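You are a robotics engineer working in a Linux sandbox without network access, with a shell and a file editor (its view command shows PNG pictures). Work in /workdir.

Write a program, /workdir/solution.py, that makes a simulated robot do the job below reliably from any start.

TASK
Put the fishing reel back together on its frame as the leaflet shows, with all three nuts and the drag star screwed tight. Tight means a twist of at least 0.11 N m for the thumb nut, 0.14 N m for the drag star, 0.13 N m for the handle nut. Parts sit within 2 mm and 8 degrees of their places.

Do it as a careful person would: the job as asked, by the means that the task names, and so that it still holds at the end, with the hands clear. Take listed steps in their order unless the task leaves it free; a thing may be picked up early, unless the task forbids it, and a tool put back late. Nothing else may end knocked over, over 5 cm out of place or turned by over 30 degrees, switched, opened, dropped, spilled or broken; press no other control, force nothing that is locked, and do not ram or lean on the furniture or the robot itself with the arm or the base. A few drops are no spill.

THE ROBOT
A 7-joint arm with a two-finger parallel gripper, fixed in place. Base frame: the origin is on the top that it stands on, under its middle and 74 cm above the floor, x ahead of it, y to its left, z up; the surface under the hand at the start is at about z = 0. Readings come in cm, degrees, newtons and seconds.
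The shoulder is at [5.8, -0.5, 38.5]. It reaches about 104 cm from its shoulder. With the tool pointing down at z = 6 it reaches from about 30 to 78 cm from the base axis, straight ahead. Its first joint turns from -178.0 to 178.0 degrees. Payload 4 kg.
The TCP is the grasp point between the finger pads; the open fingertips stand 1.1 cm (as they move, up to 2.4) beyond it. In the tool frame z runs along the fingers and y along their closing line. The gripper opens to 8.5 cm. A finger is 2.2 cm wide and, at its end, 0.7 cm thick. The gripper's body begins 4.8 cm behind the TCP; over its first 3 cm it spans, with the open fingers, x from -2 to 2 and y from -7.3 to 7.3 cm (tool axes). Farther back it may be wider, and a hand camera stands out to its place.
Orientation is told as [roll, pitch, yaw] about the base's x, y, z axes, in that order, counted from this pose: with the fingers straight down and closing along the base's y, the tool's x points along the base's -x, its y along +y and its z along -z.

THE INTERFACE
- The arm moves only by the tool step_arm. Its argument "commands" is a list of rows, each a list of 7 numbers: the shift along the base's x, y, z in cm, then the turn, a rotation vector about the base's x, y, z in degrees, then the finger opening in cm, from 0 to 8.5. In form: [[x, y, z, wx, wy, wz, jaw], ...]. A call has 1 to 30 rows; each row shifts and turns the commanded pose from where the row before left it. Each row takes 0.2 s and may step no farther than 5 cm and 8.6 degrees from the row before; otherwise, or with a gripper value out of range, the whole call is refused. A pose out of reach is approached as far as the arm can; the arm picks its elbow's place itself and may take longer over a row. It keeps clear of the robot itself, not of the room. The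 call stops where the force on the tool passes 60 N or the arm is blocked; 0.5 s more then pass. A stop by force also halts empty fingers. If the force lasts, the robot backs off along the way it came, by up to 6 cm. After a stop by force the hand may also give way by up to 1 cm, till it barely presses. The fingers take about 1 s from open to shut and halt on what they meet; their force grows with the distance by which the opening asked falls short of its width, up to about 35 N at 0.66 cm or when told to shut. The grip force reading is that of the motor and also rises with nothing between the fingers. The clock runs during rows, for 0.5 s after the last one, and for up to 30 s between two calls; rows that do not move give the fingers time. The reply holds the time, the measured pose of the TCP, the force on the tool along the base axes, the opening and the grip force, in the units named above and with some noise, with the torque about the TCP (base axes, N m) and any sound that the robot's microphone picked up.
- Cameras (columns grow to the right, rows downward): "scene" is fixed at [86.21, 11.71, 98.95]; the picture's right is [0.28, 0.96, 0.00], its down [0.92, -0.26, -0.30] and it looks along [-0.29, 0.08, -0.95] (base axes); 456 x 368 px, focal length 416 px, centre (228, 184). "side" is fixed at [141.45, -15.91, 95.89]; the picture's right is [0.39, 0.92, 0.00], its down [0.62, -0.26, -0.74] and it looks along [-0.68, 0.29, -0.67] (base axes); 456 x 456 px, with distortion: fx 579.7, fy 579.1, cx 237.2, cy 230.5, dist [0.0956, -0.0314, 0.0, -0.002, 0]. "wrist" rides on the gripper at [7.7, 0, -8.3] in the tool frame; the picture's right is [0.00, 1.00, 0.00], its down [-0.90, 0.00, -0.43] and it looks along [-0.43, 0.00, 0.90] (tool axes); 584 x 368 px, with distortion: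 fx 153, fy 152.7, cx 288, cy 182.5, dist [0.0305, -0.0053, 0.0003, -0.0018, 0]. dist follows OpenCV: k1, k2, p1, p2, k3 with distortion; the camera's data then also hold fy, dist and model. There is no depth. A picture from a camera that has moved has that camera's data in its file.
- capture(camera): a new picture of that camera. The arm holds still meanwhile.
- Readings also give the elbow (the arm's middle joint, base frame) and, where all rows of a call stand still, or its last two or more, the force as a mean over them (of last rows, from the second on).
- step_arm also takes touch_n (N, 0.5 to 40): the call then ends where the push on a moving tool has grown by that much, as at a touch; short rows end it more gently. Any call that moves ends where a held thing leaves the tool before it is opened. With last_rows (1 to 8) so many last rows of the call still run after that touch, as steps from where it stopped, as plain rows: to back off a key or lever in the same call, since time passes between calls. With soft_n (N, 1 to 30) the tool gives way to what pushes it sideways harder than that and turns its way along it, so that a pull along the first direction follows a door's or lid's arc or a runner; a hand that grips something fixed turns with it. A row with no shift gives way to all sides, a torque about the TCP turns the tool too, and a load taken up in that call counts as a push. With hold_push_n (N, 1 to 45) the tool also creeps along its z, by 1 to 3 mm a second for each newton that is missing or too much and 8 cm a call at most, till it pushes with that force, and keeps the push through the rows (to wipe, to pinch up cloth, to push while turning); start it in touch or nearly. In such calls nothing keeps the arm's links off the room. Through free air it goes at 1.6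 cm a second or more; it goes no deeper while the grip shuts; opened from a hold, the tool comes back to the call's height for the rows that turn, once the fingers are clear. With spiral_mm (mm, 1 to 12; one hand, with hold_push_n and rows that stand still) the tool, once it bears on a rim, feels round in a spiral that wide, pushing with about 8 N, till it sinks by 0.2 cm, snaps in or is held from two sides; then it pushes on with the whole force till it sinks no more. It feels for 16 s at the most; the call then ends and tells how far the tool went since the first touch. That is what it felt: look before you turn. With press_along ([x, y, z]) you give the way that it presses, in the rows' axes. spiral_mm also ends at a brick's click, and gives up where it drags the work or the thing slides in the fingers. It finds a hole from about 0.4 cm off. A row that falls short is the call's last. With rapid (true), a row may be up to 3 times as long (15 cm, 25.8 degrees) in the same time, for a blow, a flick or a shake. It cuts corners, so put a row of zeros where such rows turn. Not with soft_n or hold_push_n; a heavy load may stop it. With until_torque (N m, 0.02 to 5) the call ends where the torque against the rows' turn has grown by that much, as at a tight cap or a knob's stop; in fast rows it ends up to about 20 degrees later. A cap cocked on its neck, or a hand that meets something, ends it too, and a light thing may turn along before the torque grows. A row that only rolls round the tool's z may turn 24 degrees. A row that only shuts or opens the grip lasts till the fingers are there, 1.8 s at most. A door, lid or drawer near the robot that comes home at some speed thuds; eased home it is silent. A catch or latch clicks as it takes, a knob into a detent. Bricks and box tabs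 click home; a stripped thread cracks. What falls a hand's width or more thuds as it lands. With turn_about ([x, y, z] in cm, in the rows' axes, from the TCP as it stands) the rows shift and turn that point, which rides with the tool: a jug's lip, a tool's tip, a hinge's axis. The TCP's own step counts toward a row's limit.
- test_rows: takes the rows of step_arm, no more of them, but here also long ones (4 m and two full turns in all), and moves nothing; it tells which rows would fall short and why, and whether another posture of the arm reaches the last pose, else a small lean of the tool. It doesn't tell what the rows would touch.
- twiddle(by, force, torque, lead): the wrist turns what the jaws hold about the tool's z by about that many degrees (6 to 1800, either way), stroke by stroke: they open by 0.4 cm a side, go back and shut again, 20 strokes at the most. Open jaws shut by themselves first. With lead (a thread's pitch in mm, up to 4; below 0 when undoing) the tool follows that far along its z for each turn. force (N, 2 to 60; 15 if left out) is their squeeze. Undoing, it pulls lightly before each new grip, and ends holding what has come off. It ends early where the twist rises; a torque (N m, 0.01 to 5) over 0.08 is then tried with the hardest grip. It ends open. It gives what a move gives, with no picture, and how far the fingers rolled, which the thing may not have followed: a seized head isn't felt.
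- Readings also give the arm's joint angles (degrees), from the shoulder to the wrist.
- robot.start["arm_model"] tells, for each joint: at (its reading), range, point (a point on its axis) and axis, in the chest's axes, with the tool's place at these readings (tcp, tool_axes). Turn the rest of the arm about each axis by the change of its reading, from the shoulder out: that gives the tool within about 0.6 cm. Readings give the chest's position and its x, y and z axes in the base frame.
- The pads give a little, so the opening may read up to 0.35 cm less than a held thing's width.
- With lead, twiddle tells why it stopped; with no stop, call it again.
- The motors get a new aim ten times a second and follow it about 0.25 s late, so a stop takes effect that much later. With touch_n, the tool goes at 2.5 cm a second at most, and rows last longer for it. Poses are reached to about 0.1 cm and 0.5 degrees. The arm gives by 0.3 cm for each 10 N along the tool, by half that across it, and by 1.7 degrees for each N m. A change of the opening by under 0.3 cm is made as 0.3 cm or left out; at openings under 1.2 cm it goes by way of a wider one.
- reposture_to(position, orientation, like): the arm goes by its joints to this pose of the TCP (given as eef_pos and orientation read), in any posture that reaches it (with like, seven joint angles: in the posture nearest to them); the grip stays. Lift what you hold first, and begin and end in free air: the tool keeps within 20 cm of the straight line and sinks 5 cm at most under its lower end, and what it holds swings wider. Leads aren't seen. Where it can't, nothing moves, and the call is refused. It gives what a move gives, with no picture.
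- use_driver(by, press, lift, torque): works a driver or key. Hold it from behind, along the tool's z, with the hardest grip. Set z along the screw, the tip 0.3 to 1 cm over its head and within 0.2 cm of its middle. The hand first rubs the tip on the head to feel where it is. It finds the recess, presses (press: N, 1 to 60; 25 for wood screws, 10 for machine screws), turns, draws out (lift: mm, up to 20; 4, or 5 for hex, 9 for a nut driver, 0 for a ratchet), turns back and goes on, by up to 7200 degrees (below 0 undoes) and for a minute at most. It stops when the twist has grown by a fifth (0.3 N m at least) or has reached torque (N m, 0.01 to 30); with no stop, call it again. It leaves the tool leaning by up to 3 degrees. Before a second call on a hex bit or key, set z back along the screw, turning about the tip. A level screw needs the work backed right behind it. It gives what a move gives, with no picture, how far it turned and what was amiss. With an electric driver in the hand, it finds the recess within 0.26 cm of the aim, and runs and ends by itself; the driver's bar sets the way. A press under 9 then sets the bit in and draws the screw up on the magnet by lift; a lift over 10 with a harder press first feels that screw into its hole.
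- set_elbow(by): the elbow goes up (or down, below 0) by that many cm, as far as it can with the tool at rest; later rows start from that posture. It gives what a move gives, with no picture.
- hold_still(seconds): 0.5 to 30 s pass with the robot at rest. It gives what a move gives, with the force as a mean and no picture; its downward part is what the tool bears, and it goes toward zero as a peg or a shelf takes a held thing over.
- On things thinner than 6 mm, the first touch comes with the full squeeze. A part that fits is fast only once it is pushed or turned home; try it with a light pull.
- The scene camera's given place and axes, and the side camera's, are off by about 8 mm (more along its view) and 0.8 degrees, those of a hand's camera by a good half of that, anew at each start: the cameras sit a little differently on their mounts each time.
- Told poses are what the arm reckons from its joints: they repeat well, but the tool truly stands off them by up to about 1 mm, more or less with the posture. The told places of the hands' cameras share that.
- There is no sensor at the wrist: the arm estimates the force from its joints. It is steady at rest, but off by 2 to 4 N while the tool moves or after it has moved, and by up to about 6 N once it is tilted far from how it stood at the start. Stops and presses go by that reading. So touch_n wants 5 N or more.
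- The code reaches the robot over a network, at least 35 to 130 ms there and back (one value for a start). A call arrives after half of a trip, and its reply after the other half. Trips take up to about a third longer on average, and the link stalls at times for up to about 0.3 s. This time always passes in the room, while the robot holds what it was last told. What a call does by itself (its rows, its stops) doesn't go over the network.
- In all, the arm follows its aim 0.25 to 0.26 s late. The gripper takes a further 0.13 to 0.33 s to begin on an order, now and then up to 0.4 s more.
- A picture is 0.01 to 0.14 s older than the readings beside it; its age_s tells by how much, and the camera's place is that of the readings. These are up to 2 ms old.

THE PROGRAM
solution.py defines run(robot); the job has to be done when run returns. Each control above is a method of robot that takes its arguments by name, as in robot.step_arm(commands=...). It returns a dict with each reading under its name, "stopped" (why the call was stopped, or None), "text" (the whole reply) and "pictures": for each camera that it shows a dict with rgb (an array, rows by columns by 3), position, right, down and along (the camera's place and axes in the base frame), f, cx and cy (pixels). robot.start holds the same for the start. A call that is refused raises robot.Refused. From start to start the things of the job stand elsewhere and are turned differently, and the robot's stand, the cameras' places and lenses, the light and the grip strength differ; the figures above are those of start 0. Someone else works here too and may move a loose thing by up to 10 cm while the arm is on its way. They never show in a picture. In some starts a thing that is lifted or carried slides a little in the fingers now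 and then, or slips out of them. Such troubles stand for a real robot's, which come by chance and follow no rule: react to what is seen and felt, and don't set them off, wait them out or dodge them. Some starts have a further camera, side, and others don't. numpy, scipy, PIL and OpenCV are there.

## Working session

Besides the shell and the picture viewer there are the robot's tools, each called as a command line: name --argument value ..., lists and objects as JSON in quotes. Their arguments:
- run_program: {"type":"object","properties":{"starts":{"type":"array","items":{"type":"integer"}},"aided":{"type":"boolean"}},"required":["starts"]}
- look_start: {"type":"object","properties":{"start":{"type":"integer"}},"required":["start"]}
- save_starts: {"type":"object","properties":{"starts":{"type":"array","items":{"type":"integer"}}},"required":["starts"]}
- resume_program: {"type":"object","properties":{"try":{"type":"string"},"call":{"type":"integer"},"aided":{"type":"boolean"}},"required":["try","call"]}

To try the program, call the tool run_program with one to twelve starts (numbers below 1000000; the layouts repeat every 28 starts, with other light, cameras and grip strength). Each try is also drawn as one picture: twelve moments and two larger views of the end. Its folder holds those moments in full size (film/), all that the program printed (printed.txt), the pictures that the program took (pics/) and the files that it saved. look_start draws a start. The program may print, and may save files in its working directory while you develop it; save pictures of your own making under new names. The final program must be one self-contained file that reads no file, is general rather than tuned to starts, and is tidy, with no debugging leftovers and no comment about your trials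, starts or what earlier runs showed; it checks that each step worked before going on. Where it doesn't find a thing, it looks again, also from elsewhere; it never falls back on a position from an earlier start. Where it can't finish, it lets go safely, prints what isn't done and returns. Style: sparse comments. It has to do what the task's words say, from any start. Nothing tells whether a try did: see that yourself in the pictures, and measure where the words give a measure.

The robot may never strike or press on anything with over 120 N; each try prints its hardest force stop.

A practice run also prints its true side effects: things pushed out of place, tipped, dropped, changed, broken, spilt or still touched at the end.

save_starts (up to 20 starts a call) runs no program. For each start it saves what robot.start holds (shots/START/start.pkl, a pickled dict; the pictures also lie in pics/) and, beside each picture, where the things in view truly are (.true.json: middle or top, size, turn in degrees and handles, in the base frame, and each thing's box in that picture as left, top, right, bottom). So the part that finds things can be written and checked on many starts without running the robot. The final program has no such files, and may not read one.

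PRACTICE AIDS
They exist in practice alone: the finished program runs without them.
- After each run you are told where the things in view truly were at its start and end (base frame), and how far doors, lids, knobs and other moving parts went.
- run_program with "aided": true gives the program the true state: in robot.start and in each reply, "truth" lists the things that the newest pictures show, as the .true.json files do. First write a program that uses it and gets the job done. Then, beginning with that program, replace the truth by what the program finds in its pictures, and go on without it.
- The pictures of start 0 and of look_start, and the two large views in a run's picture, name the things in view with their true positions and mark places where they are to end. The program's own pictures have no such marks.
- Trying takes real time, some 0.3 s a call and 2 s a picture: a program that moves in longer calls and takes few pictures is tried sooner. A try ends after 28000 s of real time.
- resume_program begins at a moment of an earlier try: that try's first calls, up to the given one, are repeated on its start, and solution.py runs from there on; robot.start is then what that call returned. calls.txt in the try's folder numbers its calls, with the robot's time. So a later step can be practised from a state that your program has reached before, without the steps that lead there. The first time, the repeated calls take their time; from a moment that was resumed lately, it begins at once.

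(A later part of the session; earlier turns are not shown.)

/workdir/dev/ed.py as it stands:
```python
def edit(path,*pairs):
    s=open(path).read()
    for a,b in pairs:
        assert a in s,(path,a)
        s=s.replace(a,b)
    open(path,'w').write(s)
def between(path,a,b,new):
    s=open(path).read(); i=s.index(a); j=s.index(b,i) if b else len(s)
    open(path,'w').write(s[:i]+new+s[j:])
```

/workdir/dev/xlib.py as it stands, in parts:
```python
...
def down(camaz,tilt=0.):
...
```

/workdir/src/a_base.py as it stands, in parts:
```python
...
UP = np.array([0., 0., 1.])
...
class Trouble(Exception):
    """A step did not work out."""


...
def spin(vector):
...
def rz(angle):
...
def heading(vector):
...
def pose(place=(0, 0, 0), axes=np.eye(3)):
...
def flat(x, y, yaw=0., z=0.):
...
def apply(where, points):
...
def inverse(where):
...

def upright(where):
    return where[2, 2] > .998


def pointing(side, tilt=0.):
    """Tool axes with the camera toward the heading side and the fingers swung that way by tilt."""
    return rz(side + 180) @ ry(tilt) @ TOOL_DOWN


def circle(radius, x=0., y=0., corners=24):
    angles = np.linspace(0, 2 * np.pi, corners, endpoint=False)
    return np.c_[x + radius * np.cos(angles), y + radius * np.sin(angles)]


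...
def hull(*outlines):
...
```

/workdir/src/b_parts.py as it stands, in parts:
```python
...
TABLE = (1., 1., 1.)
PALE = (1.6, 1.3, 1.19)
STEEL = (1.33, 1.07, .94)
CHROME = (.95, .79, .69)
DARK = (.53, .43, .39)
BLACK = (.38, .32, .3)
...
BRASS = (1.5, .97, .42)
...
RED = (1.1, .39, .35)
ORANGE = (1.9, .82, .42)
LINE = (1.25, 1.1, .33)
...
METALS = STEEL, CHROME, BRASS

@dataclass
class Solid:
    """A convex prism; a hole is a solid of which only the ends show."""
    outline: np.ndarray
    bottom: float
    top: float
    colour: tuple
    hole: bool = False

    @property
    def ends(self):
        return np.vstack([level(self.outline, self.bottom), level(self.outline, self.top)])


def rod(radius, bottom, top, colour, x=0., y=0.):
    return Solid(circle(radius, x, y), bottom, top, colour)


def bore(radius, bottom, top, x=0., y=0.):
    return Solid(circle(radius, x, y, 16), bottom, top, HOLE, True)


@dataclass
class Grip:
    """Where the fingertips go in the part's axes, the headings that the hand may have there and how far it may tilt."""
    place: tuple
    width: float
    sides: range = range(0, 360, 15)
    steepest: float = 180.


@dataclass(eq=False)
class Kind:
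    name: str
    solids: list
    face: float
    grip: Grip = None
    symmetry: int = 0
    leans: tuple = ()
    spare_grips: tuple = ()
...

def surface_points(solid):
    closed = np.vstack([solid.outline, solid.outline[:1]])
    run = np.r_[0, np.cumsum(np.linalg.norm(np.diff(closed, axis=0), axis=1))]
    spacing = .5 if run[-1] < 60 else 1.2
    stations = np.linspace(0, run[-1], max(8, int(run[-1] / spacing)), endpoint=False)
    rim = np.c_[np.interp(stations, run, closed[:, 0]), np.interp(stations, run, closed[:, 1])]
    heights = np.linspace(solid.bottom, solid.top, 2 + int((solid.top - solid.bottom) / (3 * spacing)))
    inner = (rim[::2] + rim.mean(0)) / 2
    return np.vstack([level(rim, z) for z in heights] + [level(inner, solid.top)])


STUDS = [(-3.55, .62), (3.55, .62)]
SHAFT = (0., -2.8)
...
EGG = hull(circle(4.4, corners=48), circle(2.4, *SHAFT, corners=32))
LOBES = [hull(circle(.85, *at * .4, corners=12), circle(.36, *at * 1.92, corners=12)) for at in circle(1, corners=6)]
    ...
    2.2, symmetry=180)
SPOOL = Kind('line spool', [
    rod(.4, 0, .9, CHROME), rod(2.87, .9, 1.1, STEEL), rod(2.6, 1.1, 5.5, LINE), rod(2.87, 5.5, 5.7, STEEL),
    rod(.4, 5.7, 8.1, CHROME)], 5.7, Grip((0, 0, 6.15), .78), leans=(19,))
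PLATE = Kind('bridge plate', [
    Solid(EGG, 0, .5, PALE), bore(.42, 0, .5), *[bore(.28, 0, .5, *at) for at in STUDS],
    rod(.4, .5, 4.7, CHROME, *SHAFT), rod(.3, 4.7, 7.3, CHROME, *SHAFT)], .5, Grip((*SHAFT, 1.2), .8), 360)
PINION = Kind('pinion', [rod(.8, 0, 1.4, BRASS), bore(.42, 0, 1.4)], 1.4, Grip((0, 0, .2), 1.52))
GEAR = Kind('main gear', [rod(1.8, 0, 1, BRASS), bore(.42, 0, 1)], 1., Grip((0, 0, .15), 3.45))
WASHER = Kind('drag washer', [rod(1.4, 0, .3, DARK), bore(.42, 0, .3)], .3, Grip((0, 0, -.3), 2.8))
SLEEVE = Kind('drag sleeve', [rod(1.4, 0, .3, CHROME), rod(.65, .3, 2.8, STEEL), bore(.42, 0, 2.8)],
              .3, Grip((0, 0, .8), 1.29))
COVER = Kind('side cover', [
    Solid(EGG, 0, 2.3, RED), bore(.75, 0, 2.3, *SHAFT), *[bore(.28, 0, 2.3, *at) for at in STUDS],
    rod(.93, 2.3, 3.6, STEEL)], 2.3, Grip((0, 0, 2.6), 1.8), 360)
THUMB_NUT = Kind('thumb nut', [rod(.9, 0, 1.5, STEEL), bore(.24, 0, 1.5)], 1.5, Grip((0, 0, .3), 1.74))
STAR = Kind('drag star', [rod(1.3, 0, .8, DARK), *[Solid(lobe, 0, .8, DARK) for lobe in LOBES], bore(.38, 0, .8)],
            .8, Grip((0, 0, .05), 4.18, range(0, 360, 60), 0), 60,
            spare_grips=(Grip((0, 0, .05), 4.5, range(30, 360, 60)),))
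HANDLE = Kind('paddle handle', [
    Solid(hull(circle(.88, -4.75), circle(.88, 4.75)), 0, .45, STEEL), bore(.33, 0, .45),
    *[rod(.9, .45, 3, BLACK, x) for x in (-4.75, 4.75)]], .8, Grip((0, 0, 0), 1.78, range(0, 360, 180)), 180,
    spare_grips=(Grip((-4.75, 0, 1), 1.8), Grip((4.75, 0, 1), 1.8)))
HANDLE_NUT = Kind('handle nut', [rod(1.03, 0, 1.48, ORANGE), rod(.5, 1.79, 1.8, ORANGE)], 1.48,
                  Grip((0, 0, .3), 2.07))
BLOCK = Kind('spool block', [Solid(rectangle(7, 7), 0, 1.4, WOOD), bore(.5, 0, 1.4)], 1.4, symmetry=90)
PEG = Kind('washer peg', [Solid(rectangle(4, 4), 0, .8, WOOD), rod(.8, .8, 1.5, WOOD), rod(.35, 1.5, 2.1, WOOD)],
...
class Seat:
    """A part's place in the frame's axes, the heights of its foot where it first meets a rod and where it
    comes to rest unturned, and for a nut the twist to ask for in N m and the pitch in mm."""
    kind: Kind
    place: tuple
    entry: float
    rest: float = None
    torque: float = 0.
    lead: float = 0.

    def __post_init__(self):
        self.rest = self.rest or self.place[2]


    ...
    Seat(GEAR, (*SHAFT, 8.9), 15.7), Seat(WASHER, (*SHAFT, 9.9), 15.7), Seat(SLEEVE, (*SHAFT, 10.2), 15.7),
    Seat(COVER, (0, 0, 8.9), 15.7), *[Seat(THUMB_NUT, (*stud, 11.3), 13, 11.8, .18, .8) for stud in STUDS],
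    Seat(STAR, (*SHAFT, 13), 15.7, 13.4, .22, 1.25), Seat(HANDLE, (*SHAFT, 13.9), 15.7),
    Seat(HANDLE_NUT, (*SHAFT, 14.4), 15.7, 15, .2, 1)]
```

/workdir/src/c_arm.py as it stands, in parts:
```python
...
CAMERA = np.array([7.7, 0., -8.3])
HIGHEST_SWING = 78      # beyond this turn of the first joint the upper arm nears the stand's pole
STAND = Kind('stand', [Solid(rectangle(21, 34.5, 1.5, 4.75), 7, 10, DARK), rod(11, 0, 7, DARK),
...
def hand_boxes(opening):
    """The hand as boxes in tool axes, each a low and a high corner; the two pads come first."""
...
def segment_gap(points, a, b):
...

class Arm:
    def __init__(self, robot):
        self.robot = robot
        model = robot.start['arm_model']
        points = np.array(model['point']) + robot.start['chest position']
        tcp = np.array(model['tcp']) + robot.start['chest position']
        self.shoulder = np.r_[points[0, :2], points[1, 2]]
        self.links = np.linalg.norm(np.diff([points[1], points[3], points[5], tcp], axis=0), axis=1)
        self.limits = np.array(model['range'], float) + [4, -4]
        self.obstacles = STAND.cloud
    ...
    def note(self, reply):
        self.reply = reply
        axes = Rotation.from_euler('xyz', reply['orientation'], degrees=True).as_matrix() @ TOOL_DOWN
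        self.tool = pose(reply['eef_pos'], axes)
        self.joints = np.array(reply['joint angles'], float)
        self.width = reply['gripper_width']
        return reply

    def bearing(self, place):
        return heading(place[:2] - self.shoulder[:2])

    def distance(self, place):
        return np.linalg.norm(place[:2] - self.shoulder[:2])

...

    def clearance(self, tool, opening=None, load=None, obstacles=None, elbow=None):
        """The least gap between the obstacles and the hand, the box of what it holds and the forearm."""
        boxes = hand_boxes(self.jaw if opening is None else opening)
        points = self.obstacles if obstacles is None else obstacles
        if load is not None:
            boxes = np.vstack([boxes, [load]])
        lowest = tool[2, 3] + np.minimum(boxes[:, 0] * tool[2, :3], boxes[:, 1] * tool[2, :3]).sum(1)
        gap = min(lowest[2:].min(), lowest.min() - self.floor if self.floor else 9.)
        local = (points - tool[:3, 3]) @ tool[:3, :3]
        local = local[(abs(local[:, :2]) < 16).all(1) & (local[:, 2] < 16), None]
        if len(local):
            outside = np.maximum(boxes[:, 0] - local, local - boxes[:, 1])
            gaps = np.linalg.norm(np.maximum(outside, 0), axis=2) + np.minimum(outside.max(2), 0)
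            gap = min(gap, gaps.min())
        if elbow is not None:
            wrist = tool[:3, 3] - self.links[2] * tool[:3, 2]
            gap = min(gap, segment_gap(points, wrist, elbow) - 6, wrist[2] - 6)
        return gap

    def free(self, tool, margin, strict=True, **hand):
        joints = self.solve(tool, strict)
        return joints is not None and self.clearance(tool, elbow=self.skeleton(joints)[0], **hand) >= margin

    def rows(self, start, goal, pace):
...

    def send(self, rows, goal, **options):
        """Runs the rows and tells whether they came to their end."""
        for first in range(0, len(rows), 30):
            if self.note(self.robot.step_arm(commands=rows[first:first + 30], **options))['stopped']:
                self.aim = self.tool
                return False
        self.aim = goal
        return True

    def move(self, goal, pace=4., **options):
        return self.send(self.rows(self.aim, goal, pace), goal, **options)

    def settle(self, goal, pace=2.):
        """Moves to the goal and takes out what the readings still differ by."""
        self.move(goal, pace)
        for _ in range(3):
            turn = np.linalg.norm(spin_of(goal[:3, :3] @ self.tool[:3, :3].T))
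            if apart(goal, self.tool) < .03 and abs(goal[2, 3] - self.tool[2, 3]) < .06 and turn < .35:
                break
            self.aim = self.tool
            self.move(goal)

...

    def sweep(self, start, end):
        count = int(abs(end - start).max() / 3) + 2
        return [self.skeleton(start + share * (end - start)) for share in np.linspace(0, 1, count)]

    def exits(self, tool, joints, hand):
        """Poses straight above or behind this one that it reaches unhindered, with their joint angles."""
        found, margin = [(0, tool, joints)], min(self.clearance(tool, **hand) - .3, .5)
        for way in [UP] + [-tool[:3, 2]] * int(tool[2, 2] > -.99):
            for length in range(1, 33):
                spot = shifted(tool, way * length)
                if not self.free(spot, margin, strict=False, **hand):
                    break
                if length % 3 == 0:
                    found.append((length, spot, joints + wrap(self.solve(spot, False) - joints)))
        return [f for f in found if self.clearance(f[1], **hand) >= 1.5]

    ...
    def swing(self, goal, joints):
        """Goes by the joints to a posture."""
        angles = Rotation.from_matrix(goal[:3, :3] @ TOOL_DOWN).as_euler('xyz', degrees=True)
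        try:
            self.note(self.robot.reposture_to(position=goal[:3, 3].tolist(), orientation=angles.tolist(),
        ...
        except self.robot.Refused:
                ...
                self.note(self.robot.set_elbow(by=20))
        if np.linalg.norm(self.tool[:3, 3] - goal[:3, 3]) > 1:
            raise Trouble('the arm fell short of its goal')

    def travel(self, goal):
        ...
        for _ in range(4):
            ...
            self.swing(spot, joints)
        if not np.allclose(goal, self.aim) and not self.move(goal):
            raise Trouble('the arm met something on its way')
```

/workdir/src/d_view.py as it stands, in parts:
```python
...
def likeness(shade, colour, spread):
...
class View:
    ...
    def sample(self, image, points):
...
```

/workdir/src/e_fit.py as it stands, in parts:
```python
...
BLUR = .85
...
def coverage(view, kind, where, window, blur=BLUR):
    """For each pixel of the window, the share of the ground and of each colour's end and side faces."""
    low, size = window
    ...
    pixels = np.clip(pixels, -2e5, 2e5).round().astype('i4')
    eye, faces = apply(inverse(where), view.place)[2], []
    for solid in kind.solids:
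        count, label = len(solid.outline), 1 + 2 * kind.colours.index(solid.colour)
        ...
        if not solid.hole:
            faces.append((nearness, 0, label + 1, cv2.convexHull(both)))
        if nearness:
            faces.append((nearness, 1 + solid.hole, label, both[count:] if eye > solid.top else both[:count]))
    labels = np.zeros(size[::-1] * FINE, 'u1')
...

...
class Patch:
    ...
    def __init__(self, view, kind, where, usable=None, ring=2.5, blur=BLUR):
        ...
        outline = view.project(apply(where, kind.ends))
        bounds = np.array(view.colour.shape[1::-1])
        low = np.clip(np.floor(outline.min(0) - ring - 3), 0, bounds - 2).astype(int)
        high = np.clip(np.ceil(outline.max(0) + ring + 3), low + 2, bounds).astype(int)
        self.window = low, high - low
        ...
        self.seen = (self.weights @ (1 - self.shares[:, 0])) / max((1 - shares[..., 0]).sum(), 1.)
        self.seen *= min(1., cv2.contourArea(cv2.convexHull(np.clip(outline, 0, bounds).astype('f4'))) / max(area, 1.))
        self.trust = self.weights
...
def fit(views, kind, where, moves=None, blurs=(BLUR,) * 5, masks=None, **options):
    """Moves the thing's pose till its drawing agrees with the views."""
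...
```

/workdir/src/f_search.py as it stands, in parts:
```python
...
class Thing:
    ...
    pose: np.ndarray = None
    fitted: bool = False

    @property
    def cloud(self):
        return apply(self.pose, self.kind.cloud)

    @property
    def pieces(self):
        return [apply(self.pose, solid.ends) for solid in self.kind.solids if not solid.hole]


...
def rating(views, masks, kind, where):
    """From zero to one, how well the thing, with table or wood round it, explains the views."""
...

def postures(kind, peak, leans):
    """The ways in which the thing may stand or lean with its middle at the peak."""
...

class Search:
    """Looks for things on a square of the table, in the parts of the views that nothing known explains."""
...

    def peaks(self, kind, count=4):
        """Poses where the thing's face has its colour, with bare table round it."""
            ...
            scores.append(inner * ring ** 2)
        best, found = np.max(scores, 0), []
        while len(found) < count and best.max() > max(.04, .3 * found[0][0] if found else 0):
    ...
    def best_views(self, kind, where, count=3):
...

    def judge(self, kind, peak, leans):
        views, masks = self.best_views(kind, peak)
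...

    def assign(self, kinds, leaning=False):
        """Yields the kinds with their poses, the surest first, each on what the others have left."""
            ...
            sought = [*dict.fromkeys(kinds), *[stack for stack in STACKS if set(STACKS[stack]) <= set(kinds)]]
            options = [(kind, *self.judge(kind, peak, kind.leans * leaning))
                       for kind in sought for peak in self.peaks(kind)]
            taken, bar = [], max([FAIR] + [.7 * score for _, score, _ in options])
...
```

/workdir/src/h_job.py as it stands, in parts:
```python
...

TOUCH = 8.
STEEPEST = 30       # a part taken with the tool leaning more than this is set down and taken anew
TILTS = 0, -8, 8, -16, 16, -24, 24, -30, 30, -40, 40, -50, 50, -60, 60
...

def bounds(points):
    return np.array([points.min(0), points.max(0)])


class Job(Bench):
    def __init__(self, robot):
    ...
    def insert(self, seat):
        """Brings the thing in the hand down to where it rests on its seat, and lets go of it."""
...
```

```bash
cd /workdir; cp -r src dev/src_v1; python - <<'EOF'
import sys; sys.path.insert(0,'dev')
from ed import *
edit('src/a_base.py',
('''    """A step did not work out."""
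''','''    """A step did not work out, and may be tried again."""


class Slip(Trouble):
    """What the hand held has left it."""


class Impasse(Exception):
    """The job cannot be finished."""
'''),
('''def pointing(''','''def slant(tool):
    """How far the fingers are from pointing straight down."""
    return np.degrees(np.arccos(np.clip(-tool[2, 2], -1, 1)))


def pointing('''),
('''def circle(''','''def bounds(points):
    return np.array([points.min(0), points.max(0)])


def circle('''))
between('src/b_parts.py','@dataclass\nclass Grip','def surface_points','''@dataclass
class Grip:
    """Where the fingertips go in the part's axes, the headings that the hand may have there, how far it may tilt,
    and whether it comes from the part's underside."""
    place: tuple
    width: float
    sides: tuple = range(0, 360, 15)
    steepest: float = 90.
    under: bool = False


@dataclass(eq=False)
class Kind:
    """A shape with the height of the face that shows from above. The first grip is the one to fit it with;
    symmetry is the turn after which it looks the same, and leans are the other ways in which it may rest."""
    name: str
    solids: list
    face: float
    grips: tuple = ()
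    symmetry: int = 0
    leans: tuple = ()

    def __post_init__(self):
        self.cloud = np.vstack([surface_points(s) for s in self.solids if not s.hole])
        self.radius = np.hypot(self.cloud[:, 0], self.cloud[:, 1]).max()
        self.colours = list(dict.fromkeys(s.colour for s in self.solids))
        self.palette = np.array([TABLE] + [np.multiply(c, light) for c in self.colours for light in (1, .75)])
        self.ends = np.vstack([s.ends for s in self.solids])

    def middle(self, standing):
        return np.r_[bounds(self.ends).mean(0)[:2], self.face if standing else self.cloud[:, 2].mean()]

    def resting(self, lean):
        """The pose in which it rests on the ground with its middle over the origin."""
        axes = spin((lean, 0, 0))
        return pose(-np.r_[(axes @ self.middle(lean < 45))[:2], (self.ends @ axes[2]).min()], axes)


''')
between('src/b_parts.py','SPOOL = Kind','BLOCK = Kind','''SPOOL = Kind('line spool', [
    rod(.4, 0, .9, CHROME), rod(2.87, .9, 1.1, STEEL), rod(2.6, 1.1, 5.5, LINE), rod(2.87, 5.5, 5.7, STEEL),
    rod(.4, 5.7, 8.1, CHROME)], 5.7, [Grip((0, 0, 6.15), .78)], leans=(19, 90))
PLATE = Kind('bridge plate', [
    Solid(EGG, 0, .5, PALE), bore(.42, 0, .5), *[bore(.28, 0, .5, *at) for at in STUDS],
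    rod(.4, .5, 4.7, CHROME, *SHAFT), rod(.3, 4.7, 7.3, CHROME, *SHAFT)], .5, [Grip((*SHAFT, 1.2), .8)], 360)
PINION = Kind('pinion', [rod(.8, 0, 1.4, BRASS), bore(.42, 0, 1.4)], 1.4, [Grip((0, 0, .1), 1.52)], leans=(90,))
GEAR = Kind('main gear', [rod(1.8, 0, 1, BRASS), bore(.42, 0, 1)], 1., [Grip((0, 0, .1), 3.45)])
WASHER = Kind('drag washer', [rod(1.4, 0, .3, DARK), bore(.42, 0, .3)], .3, [Grip((0, 0, -.25), 2.8)])
SLEEVE = Kind('drag sleeve', [rod(1.4, 0, .3, CHROME), rod(.65, .3, 2.8, STEEL), bore(.42, 0, 2.8)],
              .3, [Grip((0, 0, .7), 1.29)], leans=(107,))
COVER = Kind('side cover', [
    Solid(EGG, 0, 2.3, RED), bore(.75, 0, 2.3, *SHAFT), *[bore(.28, 0, 2.3, *at) for at in STUDS],
    rod(.93, 2.3, 3.6, STEEL)], 2.3, [Grip((0, 0, 2.55), 1.8)], 360)
THUMB_NUT = Kind('thumb nut', [rod(.45, 0, .4, STEEL), rod(.9, .4, 1.5, STEEL), bore(.24, 0, 1.5)], 1.5,
                 [Grip((0, 0, .1), 1.74), Grip((0, 0, 1.45), 1.74, under=True)], leans=(48, 90, 180))
STAR = Kind('drag star', [rod(1.3, 0, .8, DARK), *[Solid(lobe, 0, .8, DARK) for lobe in LOBES], bore(.38, 0, .8)], .8,
            [Grip((0, 0, .05), 4.18, range(0, 360, 60), 0), Grip((0, 0, .05), 4.5, range(30, 360, 60))], 60)
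HANDLE = Kind('paddle handle', [
    Solid(hull(circle(.88, -4.75), circle(.88, 4.75)), 0, .45, STEEL), bore(.33, 0, .45),
    *[rod(.9, .45, 3, BLACK, x) for x in (-4.75, 4.75)]], .8,
    [Grip((0, 0, 0), 1.78, (0, 180)), Grip((-4.75, 0, .7), 1.8), Grip((4.75, 0, .7), 1.8)], 180, (90,))
HANDLE_NUT = Kind('handle nut', [rod(1.03, 0, 1.48, ORANGE), rod(.55, 1.48, 1.8, ORANGE), bore(.3, 0, 1)], 1.48,
                  [Grip((0, 0, .1), 2.07), Grip((0, 0, 1.45), 2.07, under=True)], leans=(90, 140, 180))
''')
edit('src/b_parts.py',
('''    comes to rest unturned, and for a nut the twist to ask for in N m and the pitch in mm."""''','''    comes to rest unturned, and for a nut the twist that is tight in N m and the pitch in mm."""'''),
('    torque: float = 0.','    tight: float = 0.'),
('11.8, .18, .8','11.8, .11, .8'),('13.4, .22, 1.25','13.4, .14, 1.25'),('15, .2, 1)','15, .13, 1)'))

edit('src/c_arm.py',
('''        self.width = reply['gripper_width']
        return reply
''','''        self.width = reply['gripper_width']
        if self.load and (abs(self.width - self.load.width) > .6 or 'left the tool' in (reply['stopped'] or '')):
            self.load, self.aim = None, self.tool
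            raise Slip('it slipped out of the fingers')
        return reply
'''),
('''class Arm:
''','''@dataclass
class Load:
    """What the hand holds: its pose in the tool's axes, its box in its own and the opening that it leaves."""
    held: np.ndarray
    box: np.ndarray
    width: float


def box_gap(boxes, where, points):
    local = (points - where[:3, 3]) @ where[:3, :3]
    local = local[(abs(local[:, :2]) < 16).all(1) & (local[:, 2] < 16), None]
    outside = np.maximum(boxes[:, 0] - local, local - boxes[:, 1])
    return (np.linalg.norm(np.maximum(outside, 0), axis=2) + np.minimum(outside.max(2), 0)).min(initial=9.)


def lowest(boxes, where):
    return where[2, 3] + np.minimum(boxes[:, 0] * where[2, :3], boxes[:, 1] * where[2, :3]).sum(1).min()


class Arm:
'''))
between('src/c_arm.py','    def clearance','    def free','''    def clearance(self, tool, opening=None, load=None, obstacles=None, elbow=None):
        """The least gap between the table or the obstacles and the hand, what it holds and the forearm."""
        boxes = hand_boxes(self.jaw if opening is None else opening)
        points = self.obstacles if obstacles is None else obstacles
        gaps = [box_gap(boxes, tool, points), lowest(boxes[2:], tool)]
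        if self.floor:
            gaps.append(lowest(boxes, tool) - self.floor)
        if load:
            gaps += [box_gap(load.box[None], tool @ load.held, points), lowest(load.box[None], tool @ load.held)]
        if elbow is not None:
            wrist = tool[:3, 3] - self.links[2] * tool[:3, 2]
            gaps += [segment_gap(points, wrist, elbow) - 6, wrist[2] - 6]
        return min(gaps)

''')
between('src/c_arm.py','    def send','    def settle','''    def send(self, rows, goal, **options):
        """Runs the rows and tells whether they came to their end."""
        for first in range(0, len(rows), 30):
            if self.note(self.robot.step_arm(commands=rows[first:first + 30], **options))['stopped']:
                self.aim = self.tool
                return False
        self.aim = goal
        return True

    def move(self, goal, pace=4.):
        if not self.send(self.rows(self.aim, goal, pace), goal) and distance(self.tool, goal) > 1:
            raise Trouble('the arm was stopped on its way')

    def touch(self, goal, pace):
        """Moves toward the goal till the hand, or what it holds, meets something."""
        self.send(self.rows(self.aim, goal, pace), goal, touch_n=TOUCH)

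''')
edit('src/a_base.py',('''def upright(''','''def distance(a, b):
    return np.linalg.norm(a[:3, 3] - b[:3, 3])


def upright('''))
edit('src/c_arm.py',
('HIGHEST_SWING = 78 ','TOUCH = 8.\nHIGHEST_SWING = 78 '),
('    def distance(self, place):','    def reach(self, place):'),
('''        """Poses straight above or behind this one that it reaches unhindered, with their joint angles."""''','''        """Poses above or behind this one that it reaches unhindered in a straight line, with their joint angles."""'''),
('''        for way in [UP] + [-tool[:3, 2]] * int(tool[2, 2] > -.99):
''','''        ways = [UP] if slant(tool) < 8 else [UP, -tool[:3, 2], rz(heading(-tool[:3, 2])) @ (.97, 0, .24)]
        for way in ways:
'''),
('''        if np.linalg.norm(self.tool[:3, 3] - goal[:3, 3]) > 1:''','''        if distance(self.tool, goal) > 1:'''),
('''        if not np.allclose(goal, self.aim) and not self.move(goal):
            raise Trouble('the arm met something on its way')
''','''        if not np.allclose(goal, self.aim):
            self.move(goal)
'''),
('''    def sweep(''','''    def twiddle(self, by, torque, lead):
        reply = self.note(self.robot.twiddle(by=by, torque=torque, lead=lead))
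        self.aim, self.jaw = self.tool, self.width
        return reply

    def sweep('''))

# rendering: faces that look up are the bright ones
edit('src/e_fit.py',
('''    """For each pixel of the window, the share of the ground and of each colour's end and side faces."""''','''    """For each pixel of the window, the share of the ground and of each colour's level and steep faces."""'''),
('''    eye, faces = apply(inverse(where), view.place)[2], []
''','''    eye, lying, faces = apply(inverse(where), view.place)[2], int(abs(where[2, 2]) < .75), []
'''),
('''faces.append((nearness, 0, label + 1, cv2.convexHull(both)))''','''faces.append((nearness, 0, label + 1 - lying, cv2.convexHull(both)))'''),
('''faces.append((nearness, 1 + solid.hole, label, both[count:] if eye > solid.top else both[:count]))''','''faces.append((nearness, 1 + solid.hole, label + lying, both[count:] if eye > solid.top else both[:count]))'''),
('''        bounds = np.array(view.colour.shape[1::-1])''','''        limits = np.array(view.colour.shape[1::-1])'''),
('0, bounds - 2)','0, limits - 2)'),('low + 2, bounds)','low + 2, limits)'),('np.clip(outline, 0, bounds)','np.clip(outline, 0, limits)'))

edit('src/f_search.py',
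('''    fitted: bool = False

''','''    fitted: bool = False
    unsure: bool = False
    last_seen: np.ndarray = None

    @property
    def middle(self):
        """The place on the ground under its middle."""
        return apply(self.pose, self.kind.middle(self.pose[2, 2] > .7)) * (1, 1, 0)

'''))
between('src/f_search.py','def postures','class Search','''def postures(kind, peak, lean):
    """Guesses at the pose of a thing that rests so with its middle at the peak."""
    turns = range(0, 360, 45) if kind.symmetry == 360 or lean % 180 else [0]
    return [peak @ flat(0, 0, turn) @ kind.resting(lean) for turn in turns]


def best_fit(views, masks, kind, guesses):
    results = [fit(views[:1], kind, guess, None, (2, 1.5, 1.2, 1), masks) for guess in guesses]
    results.sort(key=lambda result: -rating(views[:1], masks, kind, result))
    results = [fit(views, kind, result, None, (1.2, 1, BLUR, BLUR), masks) for result in results[:len(views)]]
    return max([(rating(views, masks, kind, result), result) for result in results], key=lambda pair: pair[0])


def top_view(kind, where, half, step):
    """The number of each colour of the thing as it is seen from above, and zero round it."""
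    labels = np.zeros((2 * round(half / step) + 1,) * 2, 'u1')
    for solid in sorted(kind.solids, key=lambda solid: apply(where, solid.ends)[:, 2].max()):
        if not solid.hole:
            outline = hull(apply(where, solid.ends)[:, :2]) / step + len(labels) // 2
            cv2.fillConvexPoly(labels, (outline * 16).round().astype('i4'), kind.colours.index(solid.colour) + 1, shift=4)
    return labels


''')
between('src/f_search.py','    def peaks','        best, found','''    def peaks(self, kind, lean, count=4):
        """Places and turns at which the thing's main colour shows, with bare table round it."""
        rest, yaws = kind.resting(lean), range(0, 360 if lean % 180 else kind.symmetry or 1, 15)
        half = np.abs(apply(rest, kind.ends)[:, :2]).max() + 1.8
        plans = [top_view(kind, flat(0, 0, yaw) @ rest, half, self.STEP) for yaw in yaws]
        main = np.bincount(plans[0][plans[0] > 0]).argmax()
        colour, height = kind.colours[main - 1], apply(rest, kind.middle(lean < 45))[2]
        sums = np.zeros((*self.bare.shape, 2), 'f4')
        for view, shade, mask, weight in zip(self.views, self.shades, self.masks, self.worths):
            image = np.dstack([likeness(shade, colour, (.7 if colour in METALS else .45, .2, .11)) * mask, mask])
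            sums += view.sample(image, self.places + height * UP) * weight[..., None]
        coloured = (sums[..., 0] + .1 * sums[..., 1]) / (sums[..., 1] + .05) * (1.2 - self.bare)
        bare = np.maximum(self.bare, .7 * (sums[..., 1] < .05))
        scores = []
        for plan in plans:
            gap = cv2.distanceTransform((plan == 0).astype('u1'), cv2.DIST_L2, 3) * self.STEP
            inner, ring = [cv2.filter2D(image, -1, (zone / zone.sum()).astype('f4'))
                           for image, zone in ((coloured, plan == main), (bare, (gap > .2) & (gap < 1)))]
            scores.append(inner * ring ** 2)
''')
between('src/f_search.py','    def judge','    def assign','''    def judge(self, kind, peak, lean):
        views, masks = self.best_views(kind, peak @ kind.resting(lean))
        return best_fit(views, masks, kind, postures(kind, peak, lean)) if views else (0., peak)

''')
edit('src/f_search.py',
('''            options = [(kind, *self.judge(kind, peak, kind.leans * leaning))
                       for kind in sought for peak in self.peaks(kind)]''','''            options = [(kind, *self.judge(kind, peak, lean))
                       for kind in sought for lean in (0,) + kind.leans * leaning for peak in self.peaks(kind, lean)]'''))
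EOF
cat dev/t_search.py
```

```text
exec(open('dev/load.py').read())
ORDER=[COVER,SPOOL,PLATE,BLOCK,HANDLE,STAR,GEAR,WASHER,PEG,HANDLE_NUT,PINION,SLEEVE,THUMB_NUT,THUMB_NUT]
ims=[]
def show(s,k,w,txt):
    vs,ms=s.best_views(k,w); row=[]
    for v,m in zip(vs,ms):
        c=v.project(w[:3,3]); half=max(25,k.radius*v.scale(w[:3,3])*1.5)
        im,f=zoom(v,c,half,65/half,v.colour*(.6+.4*m[...,None])); poly(im,cv2.convexHull(f(v.project(apply(w,k.ends))).astype('f4'))[:,0]); row.append(im[:129,:129])
    while len(row)<3: row.append(np.zeros((129,129,3),'u1'))
    im=np.hstack(row); cv2.putText(im,txt+f' {rating(vs,ms,k,w):.2f}',(2,12),0,.45,(0,255,255)); ims.append(im)
for d in (sys.argv[1:] or DATA):
    r=Run(d); t0=time.time()
    views=[r.view(i) for i in [1,2,8]+r.tagged('survey')]
    T=[]
    for v in views:
        for t in v.truth:
            if not any(u['name']==t['name'] and np.linalg.norm(np.subtract(u['centre'],t['centre']))<1 for u in T): T.append(t)
    pieces=Thing(FRAME,r.x['frame']).pieces+Thing(STAND,np.eye(4)).pieces+Thing(LEAFLET,r.x['leaflet']).pieces
    s=Search(views,r.x['frame'][:2,3],54,pieces)
    out=[]; T=[t for t in T if t['name'] in KINDS]
    for k,w,sc in s.assign([COVER,SPOOL,PLATE,BLOCK,HANDLE,STAR,GEAR,PEG,WASHER,HANDLE_NUT,PINION,SLEEVE,THUMB_NUT,THUMB_NUT]):
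        name=k.name
        t=min([t for t in T if t['name']==name],key=lambda t:apart(true_pose(t),w),default=None); tp=true_pose(t) if t else np.eye(4)
        e=apart(tp,w); ey=wrap(heading(w[:3,0])-heading(tp[:3,0]),k.symmetry) if k.symmetry else 0
        if e<1: T.remove(t)
        else: show(s,k,w,d[9:]+' false '+k.name)
        out.append(f"{k.name.split()[-1]} {sc:.2f}"+(f' ERR {e:.2f} {ey:.0f}' if e>.4 or abs(ey)>5 else ''))
    for t in T: show(s,KINDS[t['name']],true_pose(t),d[9:]+' missed '+t['name']); out.append('MISSED '+t['name'])
    print(d[4:],f'{time.time()-t0:.0f}s',' | '.join(out),flush=True)
if ims: cv2.imwrite('pics/m.png',tile(ims,3))
```

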